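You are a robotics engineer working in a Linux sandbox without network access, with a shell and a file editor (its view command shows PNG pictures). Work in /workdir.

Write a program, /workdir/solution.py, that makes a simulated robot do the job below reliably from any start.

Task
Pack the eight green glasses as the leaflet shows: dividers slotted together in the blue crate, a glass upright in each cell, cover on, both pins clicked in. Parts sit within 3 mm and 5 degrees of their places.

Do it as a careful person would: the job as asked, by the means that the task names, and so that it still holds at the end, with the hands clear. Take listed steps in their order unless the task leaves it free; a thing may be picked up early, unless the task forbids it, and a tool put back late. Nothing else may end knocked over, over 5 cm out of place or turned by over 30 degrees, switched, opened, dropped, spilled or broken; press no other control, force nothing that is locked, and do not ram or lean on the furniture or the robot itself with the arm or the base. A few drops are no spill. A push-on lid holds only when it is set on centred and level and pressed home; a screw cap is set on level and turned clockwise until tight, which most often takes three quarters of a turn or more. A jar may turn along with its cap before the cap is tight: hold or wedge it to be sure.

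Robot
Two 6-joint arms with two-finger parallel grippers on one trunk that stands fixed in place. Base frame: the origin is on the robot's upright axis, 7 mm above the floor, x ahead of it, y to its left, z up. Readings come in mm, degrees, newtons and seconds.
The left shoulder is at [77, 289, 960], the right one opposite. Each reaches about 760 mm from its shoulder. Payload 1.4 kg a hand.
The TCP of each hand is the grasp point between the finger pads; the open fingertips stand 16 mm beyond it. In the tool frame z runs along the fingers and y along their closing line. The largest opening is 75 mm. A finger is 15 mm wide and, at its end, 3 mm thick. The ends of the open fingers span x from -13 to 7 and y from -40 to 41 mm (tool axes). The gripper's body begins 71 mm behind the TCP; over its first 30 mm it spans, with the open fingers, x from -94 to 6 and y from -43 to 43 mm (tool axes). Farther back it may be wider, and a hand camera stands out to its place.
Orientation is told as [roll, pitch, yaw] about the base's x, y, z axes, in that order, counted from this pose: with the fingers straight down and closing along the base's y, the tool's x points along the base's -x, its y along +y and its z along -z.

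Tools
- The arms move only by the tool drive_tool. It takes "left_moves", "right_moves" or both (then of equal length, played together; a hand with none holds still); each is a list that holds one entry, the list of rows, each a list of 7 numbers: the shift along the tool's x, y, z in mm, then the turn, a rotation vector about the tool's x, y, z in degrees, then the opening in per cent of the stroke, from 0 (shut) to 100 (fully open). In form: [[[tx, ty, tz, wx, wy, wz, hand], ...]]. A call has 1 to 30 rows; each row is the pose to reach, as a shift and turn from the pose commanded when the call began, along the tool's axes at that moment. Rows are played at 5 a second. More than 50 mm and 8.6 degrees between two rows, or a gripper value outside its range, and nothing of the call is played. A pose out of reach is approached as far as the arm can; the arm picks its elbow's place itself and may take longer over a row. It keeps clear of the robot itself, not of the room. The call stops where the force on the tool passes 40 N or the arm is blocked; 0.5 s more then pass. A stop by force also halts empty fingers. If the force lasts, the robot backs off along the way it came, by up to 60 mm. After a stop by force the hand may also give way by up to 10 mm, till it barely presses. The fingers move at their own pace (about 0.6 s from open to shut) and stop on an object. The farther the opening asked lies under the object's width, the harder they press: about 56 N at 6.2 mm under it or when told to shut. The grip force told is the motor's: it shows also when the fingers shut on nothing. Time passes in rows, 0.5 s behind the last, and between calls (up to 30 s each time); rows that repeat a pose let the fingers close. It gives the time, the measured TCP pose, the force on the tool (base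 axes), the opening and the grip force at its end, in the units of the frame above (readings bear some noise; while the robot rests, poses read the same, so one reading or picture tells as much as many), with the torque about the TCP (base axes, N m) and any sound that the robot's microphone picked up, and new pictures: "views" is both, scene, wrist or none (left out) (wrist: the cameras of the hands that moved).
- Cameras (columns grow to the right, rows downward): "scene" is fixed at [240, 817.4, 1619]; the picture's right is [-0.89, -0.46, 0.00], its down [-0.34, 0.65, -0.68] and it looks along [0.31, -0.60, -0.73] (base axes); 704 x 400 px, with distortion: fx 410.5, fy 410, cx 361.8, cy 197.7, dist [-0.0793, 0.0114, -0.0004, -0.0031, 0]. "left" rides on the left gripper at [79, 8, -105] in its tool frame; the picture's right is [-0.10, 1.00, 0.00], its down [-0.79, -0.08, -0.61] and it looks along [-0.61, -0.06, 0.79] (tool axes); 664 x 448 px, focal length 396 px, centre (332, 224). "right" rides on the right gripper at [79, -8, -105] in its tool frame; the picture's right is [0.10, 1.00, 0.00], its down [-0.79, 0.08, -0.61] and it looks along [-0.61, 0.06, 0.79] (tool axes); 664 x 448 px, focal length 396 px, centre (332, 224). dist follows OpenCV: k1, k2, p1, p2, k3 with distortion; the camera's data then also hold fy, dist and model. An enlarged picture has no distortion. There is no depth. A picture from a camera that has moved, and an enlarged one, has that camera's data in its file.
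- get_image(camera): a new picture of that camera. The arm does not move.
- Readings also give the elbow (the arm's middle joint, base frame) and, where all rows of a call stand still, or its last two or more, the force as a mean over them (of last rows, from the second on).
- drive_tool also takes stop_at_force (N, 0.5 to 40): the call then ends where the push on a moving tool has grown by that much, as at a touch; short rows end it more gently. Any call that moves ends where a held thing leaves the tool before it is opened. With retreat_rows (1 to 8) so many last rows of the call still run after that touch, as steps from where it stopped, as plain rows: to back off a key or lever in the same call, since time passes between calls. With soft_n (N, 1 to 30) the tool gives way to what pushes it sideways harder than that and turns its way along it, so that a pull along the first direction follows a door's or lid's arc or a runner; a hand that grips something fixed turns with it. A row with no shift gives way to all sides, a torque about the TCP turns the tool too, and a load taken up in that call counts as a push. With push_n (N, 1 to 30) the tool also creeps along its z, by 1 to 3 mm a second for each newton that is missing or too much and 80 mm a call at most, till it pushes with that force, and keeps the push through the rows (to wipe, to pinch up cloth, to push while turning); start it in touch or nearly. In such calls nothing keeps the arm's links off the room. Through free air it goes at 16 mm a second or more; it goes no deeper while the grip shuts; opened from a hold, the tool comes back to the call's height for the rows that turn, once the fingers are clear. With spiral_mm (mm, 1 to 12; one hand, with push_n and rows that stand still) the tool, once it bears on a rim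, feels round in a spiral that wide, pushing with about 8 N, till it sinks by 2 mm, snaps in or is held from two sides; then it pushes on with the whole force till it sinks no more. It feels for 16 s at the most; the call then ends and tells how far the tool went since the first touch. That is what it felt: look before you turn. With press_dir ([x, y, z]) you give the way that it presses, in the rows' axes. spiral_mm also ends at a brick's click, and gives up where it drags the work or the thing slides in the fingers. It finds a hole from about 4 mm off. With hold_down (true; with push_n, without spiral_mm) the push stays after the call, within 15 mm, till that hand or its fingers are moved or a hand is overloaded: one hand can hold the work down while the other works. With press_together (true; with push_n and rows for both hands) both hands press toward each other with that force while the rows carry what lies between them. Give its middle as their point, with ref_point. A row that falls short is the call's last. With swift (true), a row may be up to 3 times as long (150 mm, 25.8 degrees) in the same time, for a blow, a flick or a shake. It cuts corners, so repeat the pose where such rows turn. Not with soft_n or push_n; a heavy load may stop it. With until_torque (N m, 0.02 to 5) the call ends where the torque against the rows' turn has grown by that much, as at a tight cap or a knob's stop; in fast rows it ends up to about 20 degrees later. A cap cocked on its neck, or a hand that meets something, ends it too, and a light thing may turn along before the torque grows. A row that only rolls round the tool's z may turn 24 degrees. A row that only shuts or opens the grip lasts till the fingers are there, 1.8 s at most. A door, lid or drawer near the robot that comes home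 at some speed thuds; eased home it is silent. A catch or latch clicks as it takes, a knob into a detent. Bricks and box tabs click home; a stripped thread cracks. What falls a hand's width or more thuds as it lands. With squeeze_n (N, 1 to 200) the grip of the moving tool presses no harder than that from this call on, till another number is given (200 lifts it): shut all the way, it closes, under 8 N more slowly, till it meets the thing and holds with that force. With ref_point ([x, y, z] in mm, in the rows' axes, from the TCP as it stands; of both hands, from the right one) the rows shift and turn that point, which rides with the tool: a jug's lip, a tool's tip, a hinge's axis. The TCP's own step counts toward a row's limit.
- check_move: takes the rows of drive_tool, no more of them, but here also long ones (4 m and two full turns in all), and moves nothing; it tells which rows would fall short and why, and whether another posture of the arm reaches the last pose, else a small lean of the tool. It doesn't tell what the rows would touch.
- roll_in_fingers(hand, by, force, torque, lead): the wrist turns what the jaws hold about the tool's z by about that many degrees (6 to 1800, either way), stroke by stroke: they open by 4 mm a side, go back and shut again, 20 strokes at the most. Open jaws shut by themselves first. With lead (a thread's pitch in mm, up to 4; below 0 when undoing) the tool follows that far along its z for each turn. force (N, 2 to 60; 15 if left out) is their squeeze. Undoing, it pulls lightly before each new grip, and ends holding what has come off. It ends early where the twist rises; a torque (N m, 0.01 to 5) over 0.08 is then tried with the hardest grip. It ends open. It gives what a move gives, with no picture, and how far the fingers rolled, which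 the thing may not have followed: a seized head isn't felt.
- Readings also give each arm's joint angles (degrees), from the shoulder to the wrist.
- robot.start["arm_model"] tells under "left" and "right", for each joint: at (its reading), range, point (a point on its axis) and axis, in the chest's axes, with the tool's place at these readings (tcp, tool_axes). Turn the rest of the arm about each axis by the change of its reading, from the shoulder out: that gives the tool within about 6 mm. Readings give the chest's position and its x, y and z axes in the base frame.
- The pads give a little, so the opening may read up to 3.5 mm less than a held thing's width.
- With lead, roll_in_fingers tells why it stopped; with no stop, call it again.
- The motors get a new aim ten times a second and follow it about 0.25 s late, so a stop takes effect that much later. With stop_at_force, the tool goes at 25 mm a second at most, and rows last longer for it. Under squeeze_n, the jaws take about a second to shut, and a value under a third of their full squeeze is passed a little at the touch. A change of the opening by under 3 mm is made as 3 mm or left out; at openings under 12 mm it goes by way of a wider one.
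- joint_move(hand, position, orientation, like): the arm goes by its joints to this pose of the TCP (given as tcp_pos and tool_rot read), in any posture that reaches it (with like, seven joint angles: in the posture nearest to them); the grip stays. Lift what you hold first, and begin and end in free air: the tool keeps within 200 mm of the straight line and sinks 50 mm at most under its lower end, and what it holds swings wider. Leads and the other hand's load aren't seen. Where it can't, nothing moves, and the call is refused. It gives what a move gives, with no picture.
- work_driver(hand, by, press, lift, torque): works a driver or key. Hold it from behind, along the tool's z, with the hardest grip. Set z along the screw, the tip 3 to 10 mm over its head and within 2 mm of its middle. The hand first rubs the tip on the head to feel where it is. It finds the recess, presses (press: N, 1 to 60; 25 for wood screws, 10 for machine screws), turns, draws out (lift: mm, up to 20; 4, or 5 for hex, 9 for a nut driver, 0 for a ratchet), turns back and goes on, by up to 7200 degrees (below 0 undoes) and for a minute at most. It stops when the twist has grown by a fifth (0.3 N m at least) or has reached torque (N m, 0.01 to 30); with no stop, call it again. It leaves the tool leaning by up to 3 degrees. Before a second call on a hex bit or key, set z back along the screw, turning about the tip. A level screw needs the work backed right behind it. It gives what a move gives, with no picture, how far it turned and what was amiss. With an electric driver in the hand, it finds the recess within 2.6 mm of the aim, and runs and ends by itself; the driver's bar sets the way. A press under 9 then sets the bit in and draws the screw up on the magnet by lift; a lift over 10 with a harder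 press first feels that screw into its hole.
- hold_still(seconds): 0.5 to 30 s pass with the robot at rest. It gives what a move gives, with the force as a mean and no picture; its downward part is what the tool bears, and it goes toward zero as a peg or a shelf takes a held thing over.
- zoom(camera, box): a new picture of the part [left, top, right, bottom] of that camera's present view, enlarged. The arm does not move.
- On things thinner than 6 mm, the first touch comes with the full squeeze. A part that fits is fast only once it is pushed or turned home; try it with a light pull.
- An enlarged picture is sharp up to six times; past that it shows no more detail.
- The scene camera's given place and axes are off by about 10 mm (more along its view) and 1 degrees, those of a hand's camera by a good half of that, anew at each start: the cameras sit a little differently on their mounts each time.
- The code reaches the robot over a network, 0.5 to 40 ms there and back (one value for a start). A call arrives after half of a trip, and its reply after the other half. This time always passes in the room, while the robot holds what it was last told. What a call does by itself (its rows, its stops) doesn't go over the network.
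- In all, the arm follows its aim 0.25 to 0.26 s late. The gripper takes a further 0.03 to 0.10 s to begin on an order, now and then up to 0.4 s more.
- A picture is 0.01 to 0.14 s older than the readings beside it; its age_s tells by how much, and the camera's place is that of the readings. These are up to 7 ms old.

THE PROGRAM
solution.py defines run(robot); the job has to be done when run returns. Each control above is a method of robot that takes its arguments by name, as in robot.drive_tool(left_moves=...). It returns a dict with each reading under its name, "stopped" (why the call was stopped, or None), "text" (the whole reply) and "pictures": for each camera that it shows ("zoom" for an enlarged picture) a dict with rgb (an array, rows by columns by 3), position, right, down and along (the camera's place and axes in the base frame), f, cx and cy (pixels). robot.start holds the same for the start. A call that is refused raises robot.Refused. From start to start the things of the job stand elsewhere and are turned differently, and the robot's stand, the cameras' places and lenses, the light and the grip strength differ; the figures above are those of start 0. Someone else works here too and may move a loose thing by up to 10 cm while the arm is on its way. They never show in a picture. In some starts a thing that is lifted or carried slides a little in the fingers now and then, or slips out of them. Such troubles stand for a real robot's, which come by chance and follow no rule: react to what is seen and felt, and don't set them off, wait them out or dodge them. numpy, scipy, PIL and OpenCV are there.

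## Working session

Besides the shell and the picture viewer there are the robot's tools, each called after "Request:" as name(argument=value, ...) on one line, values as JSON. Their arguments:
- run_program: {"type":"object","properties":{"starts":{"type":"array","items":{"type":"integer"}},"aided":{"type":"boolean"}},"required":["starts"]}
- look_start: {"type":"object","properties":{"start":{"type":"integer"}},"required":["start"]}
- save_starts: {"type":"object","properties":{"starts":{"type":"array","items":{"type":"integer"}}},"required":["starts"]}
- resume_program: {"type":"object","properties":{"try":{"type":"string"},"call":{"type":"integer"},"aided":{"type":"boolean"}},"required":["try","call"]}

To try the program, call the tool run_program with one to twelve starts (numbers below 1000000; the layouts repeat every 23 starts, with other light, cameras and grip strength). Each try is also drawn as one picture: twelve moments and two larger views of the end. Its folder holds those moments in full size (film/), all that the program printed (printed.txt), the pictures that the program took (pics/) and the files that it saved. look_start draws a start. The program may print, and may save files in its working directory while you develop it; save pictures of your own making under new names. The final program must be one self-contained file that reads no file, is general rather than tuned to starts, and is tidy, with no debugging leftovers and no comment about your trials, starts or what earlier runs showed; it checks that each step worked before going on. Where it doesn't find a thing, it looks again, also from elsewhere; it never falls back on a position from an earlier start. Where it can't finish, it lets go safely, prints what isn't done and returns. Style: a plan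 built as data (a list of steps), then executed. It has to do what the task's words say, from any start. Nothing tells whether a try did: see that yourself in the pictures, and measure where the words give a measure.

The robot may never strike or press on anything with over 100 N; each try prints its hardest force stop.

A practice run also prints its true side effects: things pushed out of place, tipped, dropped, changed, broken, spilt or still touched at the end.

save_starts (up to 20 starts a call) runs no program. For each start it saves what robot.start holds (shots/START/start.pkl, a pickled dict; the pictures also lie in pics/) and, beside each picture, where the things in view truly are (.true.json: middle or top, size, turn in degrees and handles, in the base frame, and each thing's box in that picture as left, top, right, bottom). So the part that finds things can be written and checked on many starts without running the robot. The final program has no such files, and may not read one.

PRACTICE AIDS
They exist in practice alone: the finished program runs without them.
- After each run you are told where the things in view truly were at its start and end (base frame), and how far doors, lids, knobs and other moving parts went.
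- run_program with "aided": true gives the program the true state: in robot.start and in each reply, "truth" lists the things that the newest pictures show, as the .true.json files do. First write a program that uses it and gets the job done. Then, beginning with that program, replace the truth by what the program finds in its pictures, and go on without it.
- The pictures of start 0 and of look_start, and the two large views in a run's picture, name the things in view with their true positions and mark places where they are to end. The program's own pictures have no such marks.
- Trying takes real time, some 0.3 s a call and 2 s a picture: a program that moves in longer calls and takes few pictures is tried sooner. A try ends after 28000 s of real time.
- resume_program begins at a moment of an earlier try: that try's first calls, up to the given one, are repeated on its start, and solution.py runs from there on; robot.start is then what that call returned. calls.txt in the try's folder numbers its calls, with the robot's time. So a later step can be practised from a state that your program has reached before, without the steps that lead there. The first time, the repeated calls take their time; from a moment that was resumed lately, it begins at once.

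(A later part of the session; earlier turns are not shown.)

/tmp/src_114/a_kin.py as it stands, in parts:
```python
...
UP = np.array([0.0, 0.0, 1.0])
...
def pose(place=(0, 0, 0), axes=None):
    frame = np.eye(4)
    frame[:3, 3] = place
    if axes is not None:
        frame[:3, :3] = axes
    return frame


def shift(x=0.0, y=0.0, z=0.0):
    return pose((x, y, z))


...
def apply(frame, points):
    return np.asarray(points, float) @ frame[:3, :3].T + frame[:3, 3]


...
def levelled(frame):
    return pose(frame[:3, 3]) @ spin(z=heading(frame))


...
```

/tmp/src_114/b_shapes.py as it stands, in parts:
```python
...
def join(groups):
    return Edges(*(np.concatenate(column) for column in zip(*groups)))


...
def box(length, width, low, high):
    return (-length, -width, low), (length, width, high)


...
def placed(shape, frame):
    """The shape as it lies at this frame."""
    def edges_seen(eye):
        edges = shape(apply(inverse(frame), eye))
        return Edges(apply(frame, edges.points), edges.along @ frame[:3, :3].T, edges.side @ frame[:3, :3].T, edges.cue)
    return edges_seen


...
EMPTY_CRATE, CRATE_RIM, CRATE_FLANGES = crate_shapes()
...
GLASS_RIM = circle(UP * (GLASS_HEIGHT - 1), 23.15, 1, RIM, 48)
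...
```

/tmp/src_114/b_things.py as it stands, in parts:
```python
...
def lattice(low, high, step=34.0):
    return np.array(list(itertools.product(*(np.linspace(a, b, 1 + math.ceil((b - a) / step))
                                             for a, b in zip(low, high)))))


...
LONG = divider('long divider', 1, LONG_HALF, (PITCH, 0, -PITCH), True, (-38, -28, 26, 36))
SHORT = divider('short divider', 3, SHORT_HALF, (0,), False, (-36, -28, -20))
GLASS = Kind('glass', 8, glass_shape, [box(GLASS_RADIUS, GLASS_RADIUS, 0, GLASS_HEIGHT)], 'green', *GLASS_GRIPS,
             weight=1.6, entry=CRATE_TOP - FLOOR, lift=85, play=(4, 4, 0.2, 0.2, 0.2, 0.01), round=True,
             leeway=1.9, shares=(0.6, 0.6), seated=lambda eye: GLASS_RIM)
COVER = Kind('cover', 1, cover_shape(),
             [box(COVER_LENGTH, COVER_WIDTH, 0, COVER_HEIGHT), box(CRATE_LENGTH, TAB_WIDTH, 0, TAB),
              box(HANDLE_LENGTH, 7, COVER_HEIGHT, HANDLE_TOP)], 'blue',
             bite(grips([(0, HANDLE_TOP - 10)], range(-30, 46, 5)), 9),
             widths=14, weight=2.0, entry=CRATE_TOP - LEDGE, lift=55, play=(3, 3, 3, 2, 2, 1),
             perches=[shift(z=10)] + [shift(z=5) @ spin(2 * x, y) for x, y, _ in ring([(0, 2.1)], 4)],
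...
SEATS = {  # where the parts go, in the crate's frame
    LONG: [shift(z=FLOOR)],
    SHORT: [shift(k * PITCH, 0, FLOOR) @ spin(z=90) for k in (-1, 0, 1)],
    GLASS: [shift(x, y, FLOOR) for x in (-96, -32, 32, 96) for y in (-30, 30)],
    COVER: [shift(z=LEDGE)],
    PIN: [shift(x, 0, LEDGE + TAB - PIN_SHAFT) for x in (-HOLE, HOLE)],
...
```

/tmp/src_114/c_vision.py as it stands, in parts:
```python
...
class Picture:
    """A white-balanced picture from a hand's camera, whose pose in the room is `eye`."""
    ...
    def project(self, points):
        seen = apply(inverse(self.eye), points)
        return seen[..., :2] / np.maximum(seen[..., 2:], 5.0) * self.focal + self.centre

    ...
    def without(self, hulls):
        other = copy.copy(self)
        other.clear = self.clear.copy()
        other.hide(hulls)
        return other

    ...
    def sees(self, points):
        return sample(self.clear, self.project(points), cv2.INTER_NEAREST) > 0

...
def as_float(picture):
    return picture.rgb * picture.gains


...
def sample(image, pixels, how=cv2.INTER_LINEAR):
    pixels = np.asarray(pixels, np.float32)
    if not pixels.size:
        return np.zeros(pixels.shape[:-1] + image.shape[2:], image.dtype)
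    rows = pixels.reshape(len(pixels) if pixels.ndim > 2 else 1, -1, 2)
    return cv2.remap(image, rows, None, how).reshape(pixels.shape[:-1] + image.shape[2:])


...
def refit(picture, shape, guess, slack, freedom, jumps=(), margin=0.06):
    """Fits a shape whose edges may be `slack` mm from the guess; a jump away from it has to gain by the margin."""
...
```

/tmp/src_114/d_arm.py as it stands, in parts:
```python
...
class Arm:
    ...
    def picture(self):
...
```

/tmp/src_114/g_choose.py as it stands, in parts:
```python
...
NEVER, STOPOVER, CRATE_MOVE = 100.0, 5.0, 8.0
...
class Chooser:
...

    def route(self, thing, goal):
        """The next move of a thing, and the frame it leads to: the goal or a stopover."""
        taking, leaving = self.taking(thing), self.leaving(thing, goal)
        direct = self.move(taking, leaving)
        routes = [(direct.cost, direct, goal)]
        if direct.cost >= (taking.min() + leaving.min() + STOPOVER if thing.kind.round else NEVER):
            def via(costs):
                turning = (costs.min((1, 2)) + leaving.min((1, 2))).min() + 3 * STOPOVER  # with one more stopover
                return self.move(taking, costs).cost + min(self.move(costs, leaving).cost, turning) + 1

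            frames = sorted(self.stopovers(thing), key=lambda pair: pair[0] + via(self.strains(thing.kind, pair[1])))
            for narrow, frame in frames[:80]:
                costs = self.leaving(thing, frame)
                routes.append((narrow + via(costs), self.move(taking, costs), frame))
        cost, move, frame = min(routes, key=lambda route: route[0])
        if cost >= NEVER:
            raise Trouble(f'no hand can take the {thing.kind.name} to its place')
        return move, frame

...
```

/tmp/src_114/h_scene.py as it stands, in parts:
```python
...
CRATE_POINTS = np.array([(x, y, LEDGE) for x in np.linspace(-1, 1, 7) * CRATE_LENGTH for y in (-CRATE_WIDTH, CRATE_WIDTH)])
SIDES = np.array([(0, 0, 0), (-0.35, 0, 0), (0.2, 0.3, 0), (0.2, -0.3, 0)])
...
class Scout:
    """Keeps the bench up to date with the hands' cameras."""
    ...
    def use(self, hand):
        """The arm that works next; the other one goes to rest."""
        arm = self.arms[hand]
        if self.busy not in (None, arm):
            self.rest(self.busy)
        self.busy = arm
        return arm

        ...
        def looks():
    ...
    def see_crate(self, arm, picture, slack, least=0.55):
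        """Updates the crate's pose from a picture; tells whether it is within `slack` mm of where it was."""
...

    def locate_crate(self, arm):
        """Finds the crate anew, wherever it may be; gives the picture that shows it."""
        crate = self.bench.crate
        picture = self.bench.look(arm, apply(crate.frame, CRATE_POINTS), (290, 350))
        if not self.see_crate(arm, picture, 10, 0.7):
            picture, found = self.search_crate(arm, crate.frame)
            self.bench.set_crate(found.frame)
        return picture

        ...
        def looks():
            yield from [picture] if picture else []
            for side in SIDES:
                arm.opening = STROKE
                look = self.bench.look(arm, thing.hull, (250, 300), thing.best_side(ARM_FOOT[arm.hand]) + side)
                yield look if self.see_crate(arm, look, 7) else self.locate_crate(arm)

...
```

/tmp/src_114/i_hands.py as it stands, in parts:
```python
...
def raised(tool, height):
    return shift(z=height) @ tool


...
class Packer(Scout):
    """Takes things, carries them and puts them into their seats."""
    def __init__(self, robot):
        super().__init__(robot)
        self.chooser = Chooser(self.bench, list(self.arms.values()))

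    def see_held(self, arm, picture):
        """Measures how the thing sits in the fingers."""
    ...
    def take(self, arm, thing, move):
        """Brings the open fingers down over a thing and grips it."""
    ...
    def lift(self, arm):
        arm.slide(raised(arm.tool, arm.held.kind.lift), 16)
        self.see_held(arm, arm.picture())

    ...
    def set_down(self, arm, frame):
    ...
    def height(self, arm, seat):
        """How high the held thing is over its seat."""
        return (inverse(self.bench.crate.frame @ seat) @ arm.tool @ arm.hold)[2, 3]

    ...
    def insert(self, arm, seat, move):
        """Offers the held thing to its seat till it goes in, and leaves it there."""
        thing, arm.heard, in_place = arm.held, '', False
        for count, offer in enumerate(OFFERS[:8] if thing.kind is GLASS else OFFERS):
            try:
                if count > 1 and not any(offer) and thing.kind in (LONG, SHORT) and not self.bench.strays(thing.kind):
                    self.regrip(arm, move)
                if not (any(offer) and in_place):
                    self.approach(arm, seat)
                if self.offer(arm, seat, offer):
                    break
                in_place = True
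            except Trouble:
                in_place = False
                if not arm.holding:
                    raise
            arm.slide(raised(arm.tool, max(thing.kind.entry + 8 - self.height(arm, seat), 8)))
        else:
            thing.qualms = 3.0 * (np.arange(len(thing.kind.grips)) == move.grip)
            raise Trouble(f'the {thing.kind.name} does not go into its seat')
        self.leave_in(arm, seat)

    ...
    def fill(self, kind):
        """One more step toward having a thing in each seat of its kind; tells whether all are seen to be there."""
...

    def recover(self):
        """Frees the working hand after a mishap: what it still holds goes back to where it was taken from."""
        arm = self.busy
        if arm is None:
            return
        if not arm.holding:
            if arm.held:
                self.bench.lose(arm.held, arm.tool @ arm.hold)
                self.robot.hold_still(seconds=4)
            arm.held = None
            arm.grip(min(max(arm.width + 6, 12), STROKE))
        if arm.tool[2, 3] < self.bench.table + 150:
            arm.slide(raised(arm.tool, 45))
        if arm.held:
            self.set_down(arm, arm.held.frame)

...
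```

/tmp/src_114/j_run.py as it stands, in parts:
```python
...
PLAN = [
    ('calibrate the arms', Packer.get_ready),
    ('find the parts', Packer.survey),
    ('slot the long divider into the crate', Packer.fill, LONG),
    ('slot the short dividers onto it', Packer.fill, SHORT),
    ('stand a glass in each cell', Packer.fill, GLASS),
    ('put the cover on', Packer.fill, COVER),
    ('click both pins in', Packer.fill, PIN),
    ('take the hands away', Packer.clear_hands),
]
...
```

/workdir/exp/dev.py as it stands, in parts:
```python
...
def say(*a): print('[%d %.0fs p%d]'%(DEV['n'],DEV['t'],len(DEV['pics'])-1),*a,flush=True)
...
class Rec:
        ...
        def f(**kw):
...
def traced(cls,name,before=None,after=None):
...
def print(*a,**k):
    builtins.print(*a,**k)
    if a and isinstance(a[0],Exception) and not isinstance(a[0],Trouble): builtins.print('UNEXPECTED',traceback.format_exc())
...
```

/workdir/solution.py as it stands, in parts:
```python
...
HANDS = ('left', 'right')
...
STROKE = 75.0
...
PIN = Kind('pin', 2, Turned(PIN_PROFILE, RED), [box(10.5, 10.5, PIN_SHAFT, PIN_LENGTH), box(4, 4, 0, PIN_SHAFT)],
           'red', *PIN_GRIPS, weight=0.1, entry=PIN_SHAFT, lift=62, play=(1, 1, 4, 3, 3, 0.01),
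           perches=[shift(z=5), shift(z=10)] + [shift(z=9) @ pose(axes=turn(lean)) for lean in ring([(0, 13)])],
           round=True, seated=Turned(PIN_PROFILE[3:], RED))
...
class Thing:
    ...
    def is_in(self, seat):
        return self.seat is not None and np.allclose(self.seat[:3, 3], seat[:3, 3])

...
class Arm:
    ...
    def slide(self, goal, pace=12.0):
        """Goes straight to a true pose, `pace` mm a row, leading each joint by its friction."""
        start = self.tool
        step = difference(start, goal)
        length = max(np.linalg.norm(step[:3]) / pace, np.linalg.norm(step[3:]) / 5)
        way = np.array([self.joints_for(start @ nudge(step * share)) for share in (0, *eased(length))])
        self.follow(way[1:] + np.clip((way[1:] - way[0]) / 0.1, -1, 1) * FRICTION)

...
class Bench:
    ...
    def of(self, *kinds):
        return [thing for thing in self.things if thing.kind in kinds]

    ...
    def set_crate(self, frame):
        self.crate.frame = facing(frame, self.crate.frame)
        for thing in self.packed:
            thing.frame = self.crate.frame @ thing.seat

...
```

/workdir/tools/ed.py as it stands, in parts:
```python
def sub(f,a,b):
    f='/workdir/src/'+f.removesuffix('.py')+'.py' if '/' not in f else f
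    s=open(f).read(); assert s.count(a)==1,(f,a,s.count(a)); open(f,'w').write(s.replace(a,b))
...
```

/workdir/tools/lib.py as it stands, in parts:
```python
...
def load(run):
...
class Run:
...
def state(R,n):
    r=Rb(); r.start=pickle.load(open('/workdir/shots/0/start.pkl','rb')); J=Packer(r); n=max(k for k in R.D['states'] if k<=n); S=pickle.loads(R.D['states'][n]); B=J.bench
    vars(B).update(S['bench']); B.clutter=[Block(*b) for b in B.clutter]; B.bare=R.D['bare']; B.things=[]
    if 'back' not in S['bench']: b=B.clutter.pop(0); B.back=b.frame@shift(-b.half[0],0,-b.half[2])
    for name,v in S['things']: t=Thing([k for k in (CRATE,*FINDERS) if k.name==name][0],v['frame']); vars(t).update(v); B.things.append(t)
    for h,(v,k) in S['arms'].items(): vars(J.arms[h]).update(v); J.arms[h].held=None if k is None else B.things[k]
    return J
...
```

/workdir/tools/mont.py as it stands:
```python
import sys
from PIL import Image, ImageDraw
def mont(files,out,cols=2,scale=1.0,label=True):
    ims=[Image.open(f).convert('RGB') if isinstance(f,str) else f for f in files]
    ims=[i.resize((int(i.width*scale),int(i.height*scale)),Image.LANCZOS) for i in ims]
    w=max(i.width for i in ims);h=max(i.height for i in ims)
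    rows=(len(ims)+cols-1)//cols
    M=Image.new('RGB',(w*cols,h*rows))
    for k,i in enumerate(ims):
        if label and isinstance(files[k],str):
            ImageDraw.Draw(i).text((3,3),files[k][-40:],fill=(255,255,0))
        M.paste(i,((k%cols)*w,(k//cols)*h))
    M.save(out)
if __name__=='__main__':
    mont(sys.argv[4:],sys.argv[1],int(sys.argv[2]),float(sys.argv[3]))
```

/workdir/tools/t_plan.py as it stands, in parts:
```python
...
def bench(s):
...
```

```bash
cd /workdir; cat > tools/t_veil2.py <<'E'
from lib import *
from multiprocessing import Pool
cv2.setNumThreads(1)
D=pickle.load(open('/tmp/veil.pkl','rb'))
S=lattice(*box(7.5,6.75,0,0),.75); S=S[:,:3]
def one(d):
    p=Picture(d,d['eye'],d['gains']); p.clear=d['clear']; F=d['F']; p=p.without([apply(F@SEATS[COVER][0],COVER.opaque)])
    F2=refit(p,CRATE_FLANGES,F,2,(2,2,.1,.05,.05,.5)).frame
    im=cv2.GaussianBlur(as_float(p),(0,0),.8); out={}
    for fn,Fr in (('both',F),('fl',F2)):
      for s in SEATS[GLASS]:
        X=[p.project(apply(Fr@s,S[:,None]+GLASS_RIM.points+k*GLASS_RIM.side)) for k in (-3,0,3)]; vis=sample(p.clear,X[1],cv2.INTER_NEAREST)
        V=[sample(im,x) for x in X]
        for wn,w in (('g',(-.5,1,-.5)),('gb',(-.3,1,-.55)),('gbb',(0.1,1.1,-.9))):
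            a,b,c=(v@np.float32(w) for v in V)
            for sn,sc in (('max',np.clip(b-np.maximum(a,c),0,1)),('mean',np.clip(b-(a+c)/2,-1,1.5)),('two',(np.clip(b-a,-1,1)+np.clip(b-c,-1,1))/2)):
                q=(sc*vis).mean(1); k=q.argmax(); out.setdefault((fn,wn,sn),[]).append([*S[k,:2],q[k],q[np.linalg.norm(S,axis=1)<1.6].max(),vis[k].mean()])
    return out
with Pool(2) as P: O=P.map(one,D)
pickle.dump(O,open('/tmp/veil_o.pkl','wb')); T=np.array([d['true'] for d in D])
for key in O[0]:
    A=np.array([o[key] for o in O]); e=np.linalg.norm(A[...,:2]-T,axis=2); ok=~np.isnan(e)&(A[...,4]>.6)
    print(key,ok.sum(),'err',np.percentile(e[ok],[50,90,97,99]),'>2.5:',(e[ok]>2.5).sum(),'score good',np.percentile(A[...,2][ok&(e<2.5)],[1,5,50]),'bad',np.sort(A[...,2][ok&(e>2.5)])[-4:])
E
time python3 tools/t_veil2.py
```

```text
('both', 'g', 'max') 1205 err [1.1  1.94 2.52 2.93] >2.5: 37 score good [0.27 0.37 0.6 ] bad [0.75 0.78 0.82 0.86]
('both', 'g', 'mean') 1212 err [1.15 2.   2.53 3.04] >2.5: 41 score good [0.56 0.7  1.1 ] bad [1.28 1.31 1.34 1.34]
('both', 'g', 'two') 1207 err [1.14 2.02 2.57 3.  ] >2.5: 44 score good [0.28 0.41 0.66] bad [0.84 0.85 0.86 0.89]
('both', 'gb', 'max') 1209 err [1.17 2.06 2.61 3.31] >2.5: 47 score good [0.27 0.36 0.58] bad [0.75 0.77 0.8  0.82]
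('both', 'gb', 'mean') 1214 err [1.19 2.07 2.62 3.07] >2.5: 51 score good [0.53 0.69 1.06] bad [1.39 1.4  1.45 1.47]
('both', 'gb', 'two') 1208 err [1.2  2.12 2.71 3.09] >2.5: 59 score good [0.32 0.42 0.64] bad [0.84 0.84 0.88 0.89]
('both', 'gbb', 'max') 1214 err [1.32 2.72 4.74 7.94] >2.5: 150 score good [0.26 0.33 0.51] bad [0.71 0.72 0.74 0.79]
('both', 'gbb', 'mean') 1215 err [1.26 2.23 2.84 3.54] >2.5: 73 score good [0.51 0.65 0.98] bad [1.35 1.38 1.38 1.47]
('both', 'gbb', 'two') 1211 err [1.33 2.37 3.09 4.4 ] >2.5: 97 score good [0.26 0.35 0.55] bad [0.76 0.77 0.77 0.85]
('fl', 'g', 'max') 1202 err [0.92 1.67 2.07 2.58] >2.5: 15 score good [0.27 0.37 0.6 ] bad [0.58 0.6  0.71 0.71]
('fl', 'g', 'mean') 1212 err [0.95 1.74 2.14 2.66] >2.5: 13 score good [0.54 0.69 1.1 ] bad [0.95 0.97 1.31 1.34]
('fl', 'g', 'two') 1208 err [0.97 1.73 2.12 2.58] >2.5: 14 score good [0.29 0.4  0.66] bad [0.71 0.72 0.78 0.79]
('fl', 'gb', 'max') 1209 err [0.94 1.71 2.2  2.88] >2.5: 23 score good [0.27 0.36 0.58] bad [0.61 0.73 0.76 0.81]
('fl', 'gb', 'mean') 1214 err [1.   1.73 2.09 2.46] >2.5: 12 score good [0.53 0.69 1.06] bad [0.95 1.27 1.3  1.37]
('fl', 'gb', 'two') 1209 err [0.98 1.75 2.2  2.62] >2.5: 20 score good [0.3  0.41 0.64] bad [0.68 0.78 0.81 0.88]
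('fl', 'gbb', 'max') 1212 err [1.1  2.38 4.78 8.04] >2.5: 110 score good [0.26 0.33 0.51] bad [0.52 0.64 0.73 0.78]
('fl', 'gbb', 'mean') 1216 err [1.03 1.9  2.48 3.21] >2.5: 36 score good [0.51 0.65 0.98] bad [1.26 1.3  1.3  1.3 ]
('fl', 'gbb', 'two') 1210 err [1.06 2.01 2.73 3.78] >2.5: 52 score good [0.26 0.35 0.54] bad [0.73 0.75 0.75 0.78]
real	0m5.998s
user	0m10.320s
sys	0m0.438s
```

```bash
cd /workdir; cat > tools/t_veil3.py <<'E'
from lib import *
from multiprocessing import Pool
cv2.setNumThreads(1)
D=pickle.load(open('/tmp/veil.pkl','rb'))
def faint(picture, frame, edges, tint, reach):
    shifts = lattice(*box(reach, reach, 0, 0), reach / 16)
    image = cv2.GaussianBlur(as_float(picture) @ np.float32(tint), (0, 0), 0.8)
    points = [apply(frame, shifts[:, None] + edges.points + aside * edges.side) for aside in (-3, 0, 3)]
    before, on, after = (sample(image, picture.project(spots)) for spots in points)
    scores = (np.clip(on - (before + after) / 2, -1, 2.5) * picture.sees(points[1])).mean(1)
    return np.average(shifts, 0, np.maximum(scores - 0.9 * scores.max(), 1e-9)), scores.max()
L=join([placed(k.seated,s)(UP) for k in (LONG,SHORT) for s in SEATS[k]]); L=L._replace(points=L.points+1.5*L.side)
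def one(d):
    p=Picture(d,d['eye'],d['gains']); p.clear=d['clear']; F=d['F']; p=p.without([apply(F@SEATS[COVER][0],COVER.opaque)])
    lev=shift(z=d['table']-F[2,3])@levelled(F)
    Fs=dict(both=F,fl=refit(p,CRATE_FLANGES,F,2,(2,2,.1,.05,.05,.5)).frame,seat=refit(p,CRATE_FLANGES,lev,4,(2,2,1,.4,.4,.7)).frame,lev=refit(p,CRATE_FLANGES,lev,4,(3,3,2,.1,.1,.7)).frame)
    for k in list(Fs): Fs[k+'+div']=Fs[k]@pose(faint(p,Fs[k],L,(.05,.03,-.08),3)[0])
    return {k:[np.r_[o[:2],q] for s in SEATS[GLASS] for o,q in [faint(p,Fr@s,GLASS_RIM,(-.5,1,-.5),8)]] for k,Fr in Fs.items()}
with Pool(2) as P: O=P.map(one,D)
T=np.array([d['true'] for d in D]); tm=np.nanmax(np.linalg.norm(np.nan_to_num(T),axis=2),1); first=np.array([d['first'] for d in D])
for key in O[0]:
    A=np.array([o[key] for o in O]); E=A[...,:2]-T; E[A[...,2]<.6]=np.nan; e=np.linalg.norm(E,axis=2); m=np.nanmean(E,1)
    mx=(np.linalg.norm(A[...,:2],axis=2)*(A[...,2]>.6)).max(1)
    print(key,(~np.isnan(e)).sum(),'err',np.nanpercentile(e,[50,90,99,100]),'common',np.nanpercentile(np.linalg.norm(m,axis=1),[50,90,99]),'max seen, first',np.sort(mx[first])[-8:],first.sum())
print('true first',np.sort(tm[first])[-8:])
E
time python3 tools/t_veil3.py 2>&1 | grep -v Warn
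```

```text
both 1269 err [1.06 1.82 2.66 3.84] common [0.81 1.4  1.77] max seen, first [2.76 2.87 2.89 2.93 3.04 3.24 3.44 3.47] 68
fl 1269 err [0.83 1.47 2.14 4.15] common [0.51 0.86 1.32] max seen, first [2.26 2.31 2.33 2.42 2.5  2.53 3.19 3.72] 68
seat 1269 err [0.82 1.47 2.14 6.7 ] common [0.52 0.89 1.27] max seen, first [2.34 2.35 2.36 2.41 2.54 2.54 3.17 4.42] 68
lev 1268 err [0.84 1.53 2.33 4.75] common [0.53 0.91 1.51] max seen, first [2.21 2.35 2.38 2.49 2.5  2.83 3.1  4.34] 68
both+div 1269 err [0.84 1.56 2.23 4.05] common [0.53 1.   1.31] max seen, first [2.26 2.41 2.52 2.54 2.56 2.66 3.23 3.61] 68
fl+div 1269 err [0.85 1.55 2.17 4.28] common [0.53 0.99 1.28] max seen, first [2.23 2.39 2.52 2.52 2.56 2.66 3.08 3.85] 68
seat+div 1268 err [0.87 1.58 2.26 5.12] common [0.56 1.03 1.39] max seen, first [2.17 2.36 2.41 2.54 2.58 2.64 3.05 4.43] 68
lev+div 1268 err [0.89 1.61 2.33 4.98] common [0.57 1.03 1.34] max seen, first [2.17 2.43 2.44 2.54 2.59 2.65 3.03 4.55] 68
true first [2.32 2.32 2.4  2.4  2.5  2.5  2.57 2.57]
real	0m57.844s
user	1m51.115s
sys	0m0.469s
```

```bash
cd /workdir; sed -n 1,18p src/h_scene.py; python3 - <<'E'
import sys; sys.path.insert(0,'tools')
from ed import sub
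open('src/e_find.py','a').write('''

def veiled_offset(picture, frame):
    """How far from this frame a glass stands whose rim shows faintly through the cover, and how well it shows."""
    offsets = lattice(*box(8, 8, 0, 0), 0.5)
    tint = cv2.GaussianBlur(as_float(picture) @ np.float32([-0.5, 1, -0.5]), (0, 0), 0.8)
    rings = [apply(frame, offsets[:, None] + GLASS_RIM.points + aside * GLASS_RIM.side) for aside in (-3, 0, 3)]
    inside, rim, outside = (sample(tint, picture.project(points)) for points in rings)
    scores = (np.clip(rim - (inside + outside) / 2, -1, 2.5) * picture.sees(rings[1])).mean(1)
    return np.average(offsets, 0, np.maximum(scores - 0.9 * scores.max(), 1e-9)), max(scores.max() - 0.6, 0)
''')
sub('src/h_scene.py','''    def locate_crate(self, arm):''','''    def locate_crate(self, arm, side=0):''')
sub('src/h_scene.py','''apply(crate.frame, CRATE_POINTS), (290, 350))
        if not self.see_crate(arm, picture, 10, 0.7):''','''apply(crate.frame, CRATE_POINTS), (290, 350), UP + side)
        if not self.see_crate(arm, picture, 10, 0.7):''')
open('src/h_scene.py','a').write('''
    def glasses_centred(self):
        """Looks through the cover, in doubt from several sides; tells whether each glass is in the middle of its cell."""
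        bench, looks, self.busy.opening = self.bench, [], STROKE
        for side in SIDES[:3]:
            picture = self.locate_crate(self.busy, side).without([apply(bench.of(COVER)[0].frame, COVER.opaque)])
            crate = refit(picture, CRATE_FLANGES, bench.crate.frame, 2, (2, 2, 0.1, 0.05, 0.05, 0.5)).frame
            seen = (veiled_offset(picture, crate @ seat) for seat in SEATS[GLASS])
            looks.append([weight * np.r_[offset[:2], 1] for offset, weight in seen])
            x, y, weights = np.sum(looks, 0).T
            centred = (np.hypot(x, y) <= 2.8 * weights).all()
            if centred and weights.all():
                break
        return centred
''')
sub('src/g_choose.py','''    def route(self, thing, goal):
        """The next move of a thing, and the frame it leads to: the goal or a stopover."""
        taking, leaving = self.taking(thing), self.leaving(thing, goal)
        direct = self.move(taking, leaving)''','''    def route(self, thing, goal, detour=False):
        """The next move of a thing, and the frame it leads to: a stopover or, unless it is a detour, the goal."""
        taking, leaving = self.taking(thing), self.leaving(thing, goal)
        direct = self.move(taking, leaving + NEVER * detour)''')
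sub('src/i_hands.py','''        self.chooser = Chooser(self.bench, list(self.arms.values()))
''','''        self.chooser = Chooser(self.bench, list(self.arms.values()))
        self.reopenings, self.reopened = 0, False
''')
sub('src/i_hands.py','''                if not (any(offer) and in_place):
''','''                if not (any(offer) and in_place):
                    if count and thing.kind is COVER:  # its walls have to clear the glasses
                        arm.slide(raised(arm.tool, max(COVER.lift - self.height(arm, seat), 8)))
''')
sub('src/i_hands.py','''    def recover(self):''','''    def reopen(self):
        """Takes the cover off the crate and lays it aside."""
        cover, = self.bench.of(COVER)
        self.reopenings += 1
        move, frame = self.chooser.route(cover, cover.frame, detour=True)
        arm = self.use(HANDS[move.arm])
        self.locate_crate(arm)
        self.take(arm, cover, move)
        self.lift(arm)
        self.set_down(arm, frame @ COVER.twins[move.goal_twin])
        self.reopened = True
        for glass in self.bench.of(GLASS):
            glass.leeway = GLASS.leeway

    def close(self):
        """One more step toward having the cover on; it comes off again if a glass has shifted under it."""
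        if self.reopened:
            self.reopened = not self.fill(GLASS)
        elif self.fill(COVER):
            if self.reopenings == 3 or self.glasses_centred():
                return True
            self.reopen()
        return False

    def check_glasses(self):
        if not self.glasses_centred():
            print('Not done: a glass stands off the middle of its cell under the pinned cover')
        return True

    def recover(self):''')
sub('src/j_run.py','''    ('put the cover on', Packer.fill, COVER),
    ('click both pins in', Packer.fill, PIN),
''','''    ('put the cover on', Packer.close),
    ('click both pins in', Packer.fill, PIN),
    ('check the glasses through the cover', Packer.check_glasses),
''')
open('exp/e_reopen.py','w').write('''
del PLAN[6]; del PLAN[2:4]
ALL=list(SEATS[GLASS]); SEATS[GLASS][:]=[ALL[2]@shift(4,4),ALL[3]]
SEATS[LONG][:]=[]; SEATS[SHORT][:]=[]; del SEATS[LONG],SEATS[SHORT]
def relabel(s):
    off=SEATS[GLASS][0]; SEATS[GLASS][0]=ALL[2]
    for g in s.bench.of(GLASS):
        if g.is_in(off): g.seat=ALL[2]
    s.bench.set_crate(s.bench.crate.frame); return True
_confirm=Scout.confirm
Scout.confirm=lambda s,a,t,p=None:None if t.seat is None else _confirm(s,a,t,p)
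PLAN.insert(3,('relabel',relabel))
_vo=veiled_offset
def veiled_offset(p,f):
    r=_vo(p,f); say('VEIL',r[0],'%.2f'%r[1]); return r
traced(Packer,'reopen',lambda s:())
''')
E
tail -c 1500 src/e_find.py | head -12; ./build.sh exp/dev.py exp/e_reopen.py; python3 -m pyflakes solution.py 2>/dev/null | head; cat > /tmp/t.py <<'E'
import sys; sys.path.insert(0,'/workdir/tools')
from lib import *
for d in sorted(glob.glob('runs/103*'))+['runs/102_start222','runs/102_start162']:
    R=Run(d); k0=max(k for k,p in enumerate(R.P) if p['held']=='cover'); n=min(n for n in R.D['states'] if n>R.P[k0]['n']); J=state(R,n); J.bench.fallen={}; c,=J.bench.of(COVER); t=time.time()
    try: m,f=J.chooser.route(c,c.frame,True); print(d[5:],'%.1f'%m.cost,m.arm,m.grip,f[:3,3]-[0,0,J.bench.table],'%.1fs'%(time.time()-t))
    except Trouble as e: print(d,e)
E
timeout 40 python3 /tmp/t.py
```

```text
# ---------------------------------------------------------------- getting to know the scene

CRATE_POINTS = np.array([(x, y, LEDGE) for x in np.linspace(-1, 1, 7) * CRATE_LENGTH for y in (-CRATE_WIDTH, CRATE_WIDTH)])
SIDES = np.array([(0, 0, 0), (-0.35, 0, 0), (0.2, 0.3, 0), (0.2, -0.3, 0)])
SURVEY = [(340, 0), (560, 0), (560, 220), (340, 220), (320, 440), (540, 440)]
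REST = {'left': (75, 5, 100, 75, 0), 'right': (-75, 5, 100, 75, 0)}


class Scout:
    """Keeps the bench up to date with the hands' cameras."""

    def __init__(self, robot):
        self.robot = robot
        self.arms = {hand: Arm(robot, hand) for hand in HANDS}
        self.bench = Bench()
        self.busy = None

, the surest first."""
    scored = []
    for picture in pictures:
        for found in (finder or FINDERS[kind])(kind, picture, table):
            seen = picture.sees(apply(found.frame, kind.hull)).mean()
            away = np.hypot(*found.frame[:2, 3] - ARM_FOOT[nearest_hand(found.frame[:, 3])][:2])
            if found.share > 0.55 and found.count > 24 and seen > 0.45 and away < 780:
                scored.append((found.share + 0.5 * seen, found.frame))
    things = [thing for thing in known if FINDERS.get(thing.kind) is FINDERS[kind]]
    for _, frame in sorted(scored, key=lambda pair: -pair[0]):
        thing = Thing(kind, frame)
        if not any(other.contains(thing.middle) for other in things):
2645 solution.py
103_start228 6.6 0 7 [449.56 373.48   8.  ] 1.0s
103_start229 6.9 0 9 [474.93 349.45   8.  ] 1.1s
103_start230 6.5 0 7 [487.78 337.39   8.  ] 1.3s
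103_start231 9.0 1 14 [522.39 111.48   8.  ] 0.4s
103_start232 6.4 0 7 [450.78 333.32   8.  ] 0.8s
103_start235 6.4 0 7 [438.17 277.38   8.  ] 0.8s
103_start241 6.4 0 7 [434.65 364.59   8.  ] 0.6s
103_start245 7.2 1 4 [ 596. -228.   -0.] 0.7s
103_start246 6.5 0 7 [404.11 474.67   8.  ] 1.0s
103_start247 6.7 0 9 [489.73 258.63   8.  ] 1.2s
103_start249 6.5 0 8 [452.54 289.08   8.  ] 0.8s
103_start250 7.0 0 10 [473.86 272.82   8.  ] 0.5s
102_start222 7.1 1 5 [ 580. -228.   -0.] 0.8s
102_start162 8.7 1 14 [520.99 111.91   8.  ] 0.4s
```

Request:
run_program(starts=[346,349,245,348], aided=true)

```text
start 346: the program ran to its end; ended at 334 s after 233 calls; force stops 0; side effects: none; picture: runs/115_start346/film.png
truly, at the start (base frame, mm): blue glass crate middle [477.0, -85.0, 764.0], turned 0.0 degrees; long divider middle [543.0, 263.0, 769.0], turned -7.0 degrees; short divider middle [622.0, 296.0, 769.0], turned -7.0 degrees; short divider middle [473.0, 313.0, 769.0], turned -7.0 degrees; short divider middle [553.0, 346.0, 769.0], turned -7.0 degrees; green dessert glass middle [560.0, -362.0, 782.0], turned -97.0 degrees; green dessert glass middle [584.0, -269.0, 774.0], turned 145.0 degrees; green dessert glass middle [536.0, -539.0, 782.0], turned 131.0 degrees; green dessert glass middle [461.0, -257.0, 774.0], turned 115.0 degrees; green dessert glass middle [482.0, -379.0, 782.0], turned -119.0 degrees; green dessert glass middle [451.0, -517.0, 782.0], turned -2.0 degrees; green dessert glass middle [401.0, -343.0, 782.0], turned -97.0 degrees; green dessert glass middle [392.0, -423.0, 782.0], turned -97.0 degrees; clear crate cover middle [517.0, 118.0, 781.0], turned 5.0 degrees; red locking pin middle [316.0, -344.0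, 752.0], turned 169.0 degrees; red locking pin middle [276.0, -366.0, 750.0], turned 137.0 degrees
truly, at the end (base frame, mm): blue glass crate middle [421.0, -140.0, 764.0], turned 49.0 degrees; long divider middle [543.0, 263.0, 769.0], turned -7.0 degrees; short divider middle [622.0, 296.0, 769.0], turned -7.0 degrees; short divider middle [473.0, 313.0, 769.0], turned -7.0 degrees; short divider middle [553.0, 346.0, 769.0], turned -7.0 degrees; green dessert glass middle [560.0, -362.0, 782.0], turned -97.0 degrees; green dessert glass middle [584.0, -269.0, 774.0], turned 145.0 degrees; green dessert glass middle [536.0, -539.0, 782.0], turned 131.0 degrees; green dessert glass middle [461.0, -257.0, 774.0], turned 115.0 degrees; green dessert glass middle [482.0, -379.0, 782.0], turned -119.0 degrees; green dessert glass middle [451.0, -517.0, 782.0], turned -2.0 degrees; green dessert glass middle [422.0, -179.0, 778.0], turned -117.0 degrees; green dessert glass middle [377.0, -144.0, 778.0], turned -97.0 degrees; clear crate cover middle [421.0, -140.0, 809.0], turned 49.0 degrees; red locking pin middle [316.0, -344.0, 752.0], turned 169.0 degrees; red locking pin middle [276.0, -366.0, 750.0], turned 137.0 degrees

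start 349: the program ran to its end; ended at 320 s after 231 calls; force stops 0; side effects: none; picture: runs/115_start349/film.png
truly, at the start (base frame, mm): blue glass crate middle [397.0, 205.0, 758.0], turned 55.0 degrees; long divider middle [308.0, 545.0, 763.0], turned 14.0 degrees; short divider middle [370.0, 605.0, 763.0], turned 14.0 degrees; short divider middle [225.0, 568.0, 763.0], turned 14.0 degrees; short divider middle [287.0, 627.0, 763.0], turned 14.0 degrees; green dessert glass middle [562.0, -18.0, 776.0], turned -76.0 degrees; green dessert glass middle [582.0, -95.0, 776.0], turned -76.0 degrees; green dessert glass middle [632.0, -189.0, 776.0], turned 104.0 degrees; green dessert glass middle [482.0, 15.0, 774.0], turned -3.0 degrees; green dessert glass middle [504.0, -115.0, 776.0], turned -76.0 degrees; green dessert glass middle [524.0, -192.0, 776.0], turned -76.0 degrees; green dessert glass middle [327.0, -90.0, 773.0], turned -179.0 degrees; green dessert glass middle [385.0, -152.0, 776.0], turned -79.0 degrees; clear crate cover middle [332.0, 452.0, 776.0], turned 14.0 degrees; red locking pin middle [466.0, -207.0, 765.0], turned -76.0 degrees; red locking pin middle [405.0, -69.0, 753.0], turned 91.0 degrees
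truly, at the end (base frame, mm): blue glass crate middle [397.0, 205.0, 758.0], turned 55.0 degrees; long divider middle [308.0, 545.0, 763.0], turned 14.0 degrees; short divider middle [370.0, 605.0, 763.0], turned 14.0 degrees; short divider middle [225.0, 568.0, 763.0], turned 14.0 degrees; short divider middle [287.0, 627.0, 763.0], turned 14.0 degrees; green dessert glass middle [562.0, -18.0, 776.0], turned -76.0 degrees; green dessert glass middle [582.0, -95.0, 776.0], turned -76.0 degrees; green dessert glass middle [632.0, -189.0, 776.0], turned 104.0 degrees; green dessert glass middle [402.0, 167.0, 772.0], turned 47.0 degrees; green dessert glass middle [504.0, -115.0, 776.0], turned -76.0 degrees; green dessert glass middle [524.0, -192.0, 776.0], turned -76.0 degrees; green dessert glass middle [354.0, 196.0, 772.0], turned -50.0 degrees; green dessert glass middle [385.0, -152.0, 776.0], turned -79.0 degrees; clear crate cover middle [396.0, 205.0, 804.0], turned 55.0 degrees; red locking pin middle [466.0, -207.0, 765.0], turned -76.0 degrees; red locking pin middle [405.0, -69.0, 753.0], turned 91.0 degrees

start 245: the program ran to its end; ended at 366 s after 258 calls; force stops 0; side effects: none; picture: runs/115_start245/film.png
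truly, at the start (base frame, mm): blue glass crate middle [538.0, -241.0, 753.0], turned 144.0 degrees; long divider middle [614.0, 148.0, 758.0], turned -13.0 degrees; short divider middle [696.0, 172.0, 758.0], turned -13.0 degrees; short divider middle [550.0, 206.0, 758.0], turned -13.0 degrees; short divider middle [633.0, 230.0, 758.0], turned -13.0 degrees; green dessert glass middle [586.0, -461.0, 771.0], turned -103.0 degrees; green dessert glass middle [568.0, -539.0, 771.0], turned -103.0 degrees; green dessert glass middle [409.0, -368.0, 769.0], turned -98.0 degrees; green dessert glass middle [515.0, -431.0, 771.0], turned -157.0 degrees; green dessert glass middle [490.0, -520.0, 771.0], turned -103.0 degrees; green dessert glass middle [472.0, -598.0, 771.0], turned -103.0 degrees; green dessert glass middle [316.0, -545.0, 768.0], turned -78.0 degrees; green dessert glass middle [412.0, -502.0, 771.0], turned -103.0 degrees; clear crate cover middle [592.0, 54.0, 770.0], turned -13.0 degrees; red locking pin middle [560.0, -598.0, 748.0], turned -12.0 degrees; red locking pin middle [310.0, -481.0, 740.0], turned 16.0 degrees
truly, at the end (base frame, mm): blue glass crate middle [487.0, -196.0, 753.0], turned 114.0 degrees; long divider middle [614.0, 148.0, 758.0], turned -13.0 degrees; short divider middle [696.0, 172.0, 758.0], turned -13.0 degrees; short divider middle [550.0, 206.0, 758.0], turned -13.0 degrees; short divider middle [633.0, 230.0, 758.0], turned -13.0 degrees; green dessert glass middle [586.0, -461.0, 771.0], turned -103.0 degrees; green dessert glass middle [568.0, -539.0, 771.0], turned -103.0 degrees; green dessert glass middle [409.0, -368.0, 769.0], turned -98.0 degrees; green dessert glass middle [451.0, -182.0, 767.0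], turned -119.0 degrees; green dessert glass middle [490.0, -520.0, 771.0], turned -103.0 degrees; green dessert glass middle [472.0, -598.0, 771.0], turned -103.0 degrees; green dessert glass middle [316.0, -545.0, 768.0], turned -78.0 degrees; green dessert glass middle [502.0, -154.0, 767.0], turned -30.0 degrees; clear crate cover middle [487.0, -197.0, 798.0], turned -66.0 degrees; red locking pin middle [560.0, -598.0, 748.0], turned -12.0 degrees; red locking pin middle [310.0, -481.0, 740.0], turned 16.0 degrees

start 348: the program ran to its end; ended at 284 s after 200 calls; force stops 0; side effects: none; picture: runs/115_start348/film.png
truly, at the start (base frame, mm): blue glass crate middle [387.0, 21.0, 761.0], turned 82.0 degrees; long divider middle [383.0, 391.0, 766.0], turned 7.0 degrees; short divider middle [453.0, 442.0, 766.0], turned 7.0 degrees; short divider middle [304.0, 425.0, 766.0], turned 7.0 degrees; short divider middle [374.0, 475.0, 766.0], turned 7.0 degrees; green dessert glass middle [551.0, -202.0, 779.0], turned -85.0 degrees; green dessert glass middle [576.0, -270.0, 779.0], turned 175.0 degrees; green dessert glass middle [619.0, -353.0, 775.0], turned -62.0 degrees; green dessert glass middle [471.0, -209.0, 779.0], turned -85.0 degrees; green dessert glass middle [477.0, -288.0, 779.0], turned -85.0 degrees; green dessert glass middle [484.0, -368.0, 779.0], turned -85.0 degrees; green dessert glass middle [391.0, -215.0, 779.0], turned -85.0 degrees; green dessert glass middle [358.0, -302.0, 779.0], turned -29.0 degrees; clear crate cover middle [394.0, 296.0, 778.0], turned 7.0 degrees; red locking pin middle [550.0, -349.0, 755.0], turned 12.0 degrees; red locking pin middle [348.0, -406.0, 755.0], turned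 -136.0 degrees
truly, at the end (base frame, mm): blue glass crate middle [387.0, 21.0, 761.0], turned 82.0 degrees; long divider middle [383.0, 391.0, 766.0], turned 7.0 degrees; short divider middle [453.0, 442.0, 766.0], turned 7.0 degrees; short divider middle [304.0, 425.0, 766.0], turned 7.0 degrees; short divider middle [374.0, 475.0, 766.0], turned 7.0 degrees; green dessert glass middle [551.0, -202.0, 779.0], turned -85.0 degrees; green dessert glass middle [576.0, -270.0, 779.0], turned 175.0 degrees; green dessert glass middle [619.0, -353.0, 775.0], turned -62.0 degrees; green dessert glass middle [471.0, -209.0, 779.0], turned -85.0 degrees; green dessert glass middle [477.0, -288.0, 779.0], turned -85.0 degrees; green dessert glass middle [484.0, -368.0, 779.0], turned -85.0 degrees; green dessert glass middle [407.0, -10.0, 775.0], turned -81.0 degrees; green dessert glass middle [353.0, -5.0, 775.0], turned -31.0 degrees; clear crate cover middle [386.0, 21.0, 806.0], turned -98.0 degrees; red locking pin middle [550.0, -349.0, 755.0], turned 12.0 degrees; red locking pin middle [348.0, -406.0, 755.0], turned -136.0 degrees
```

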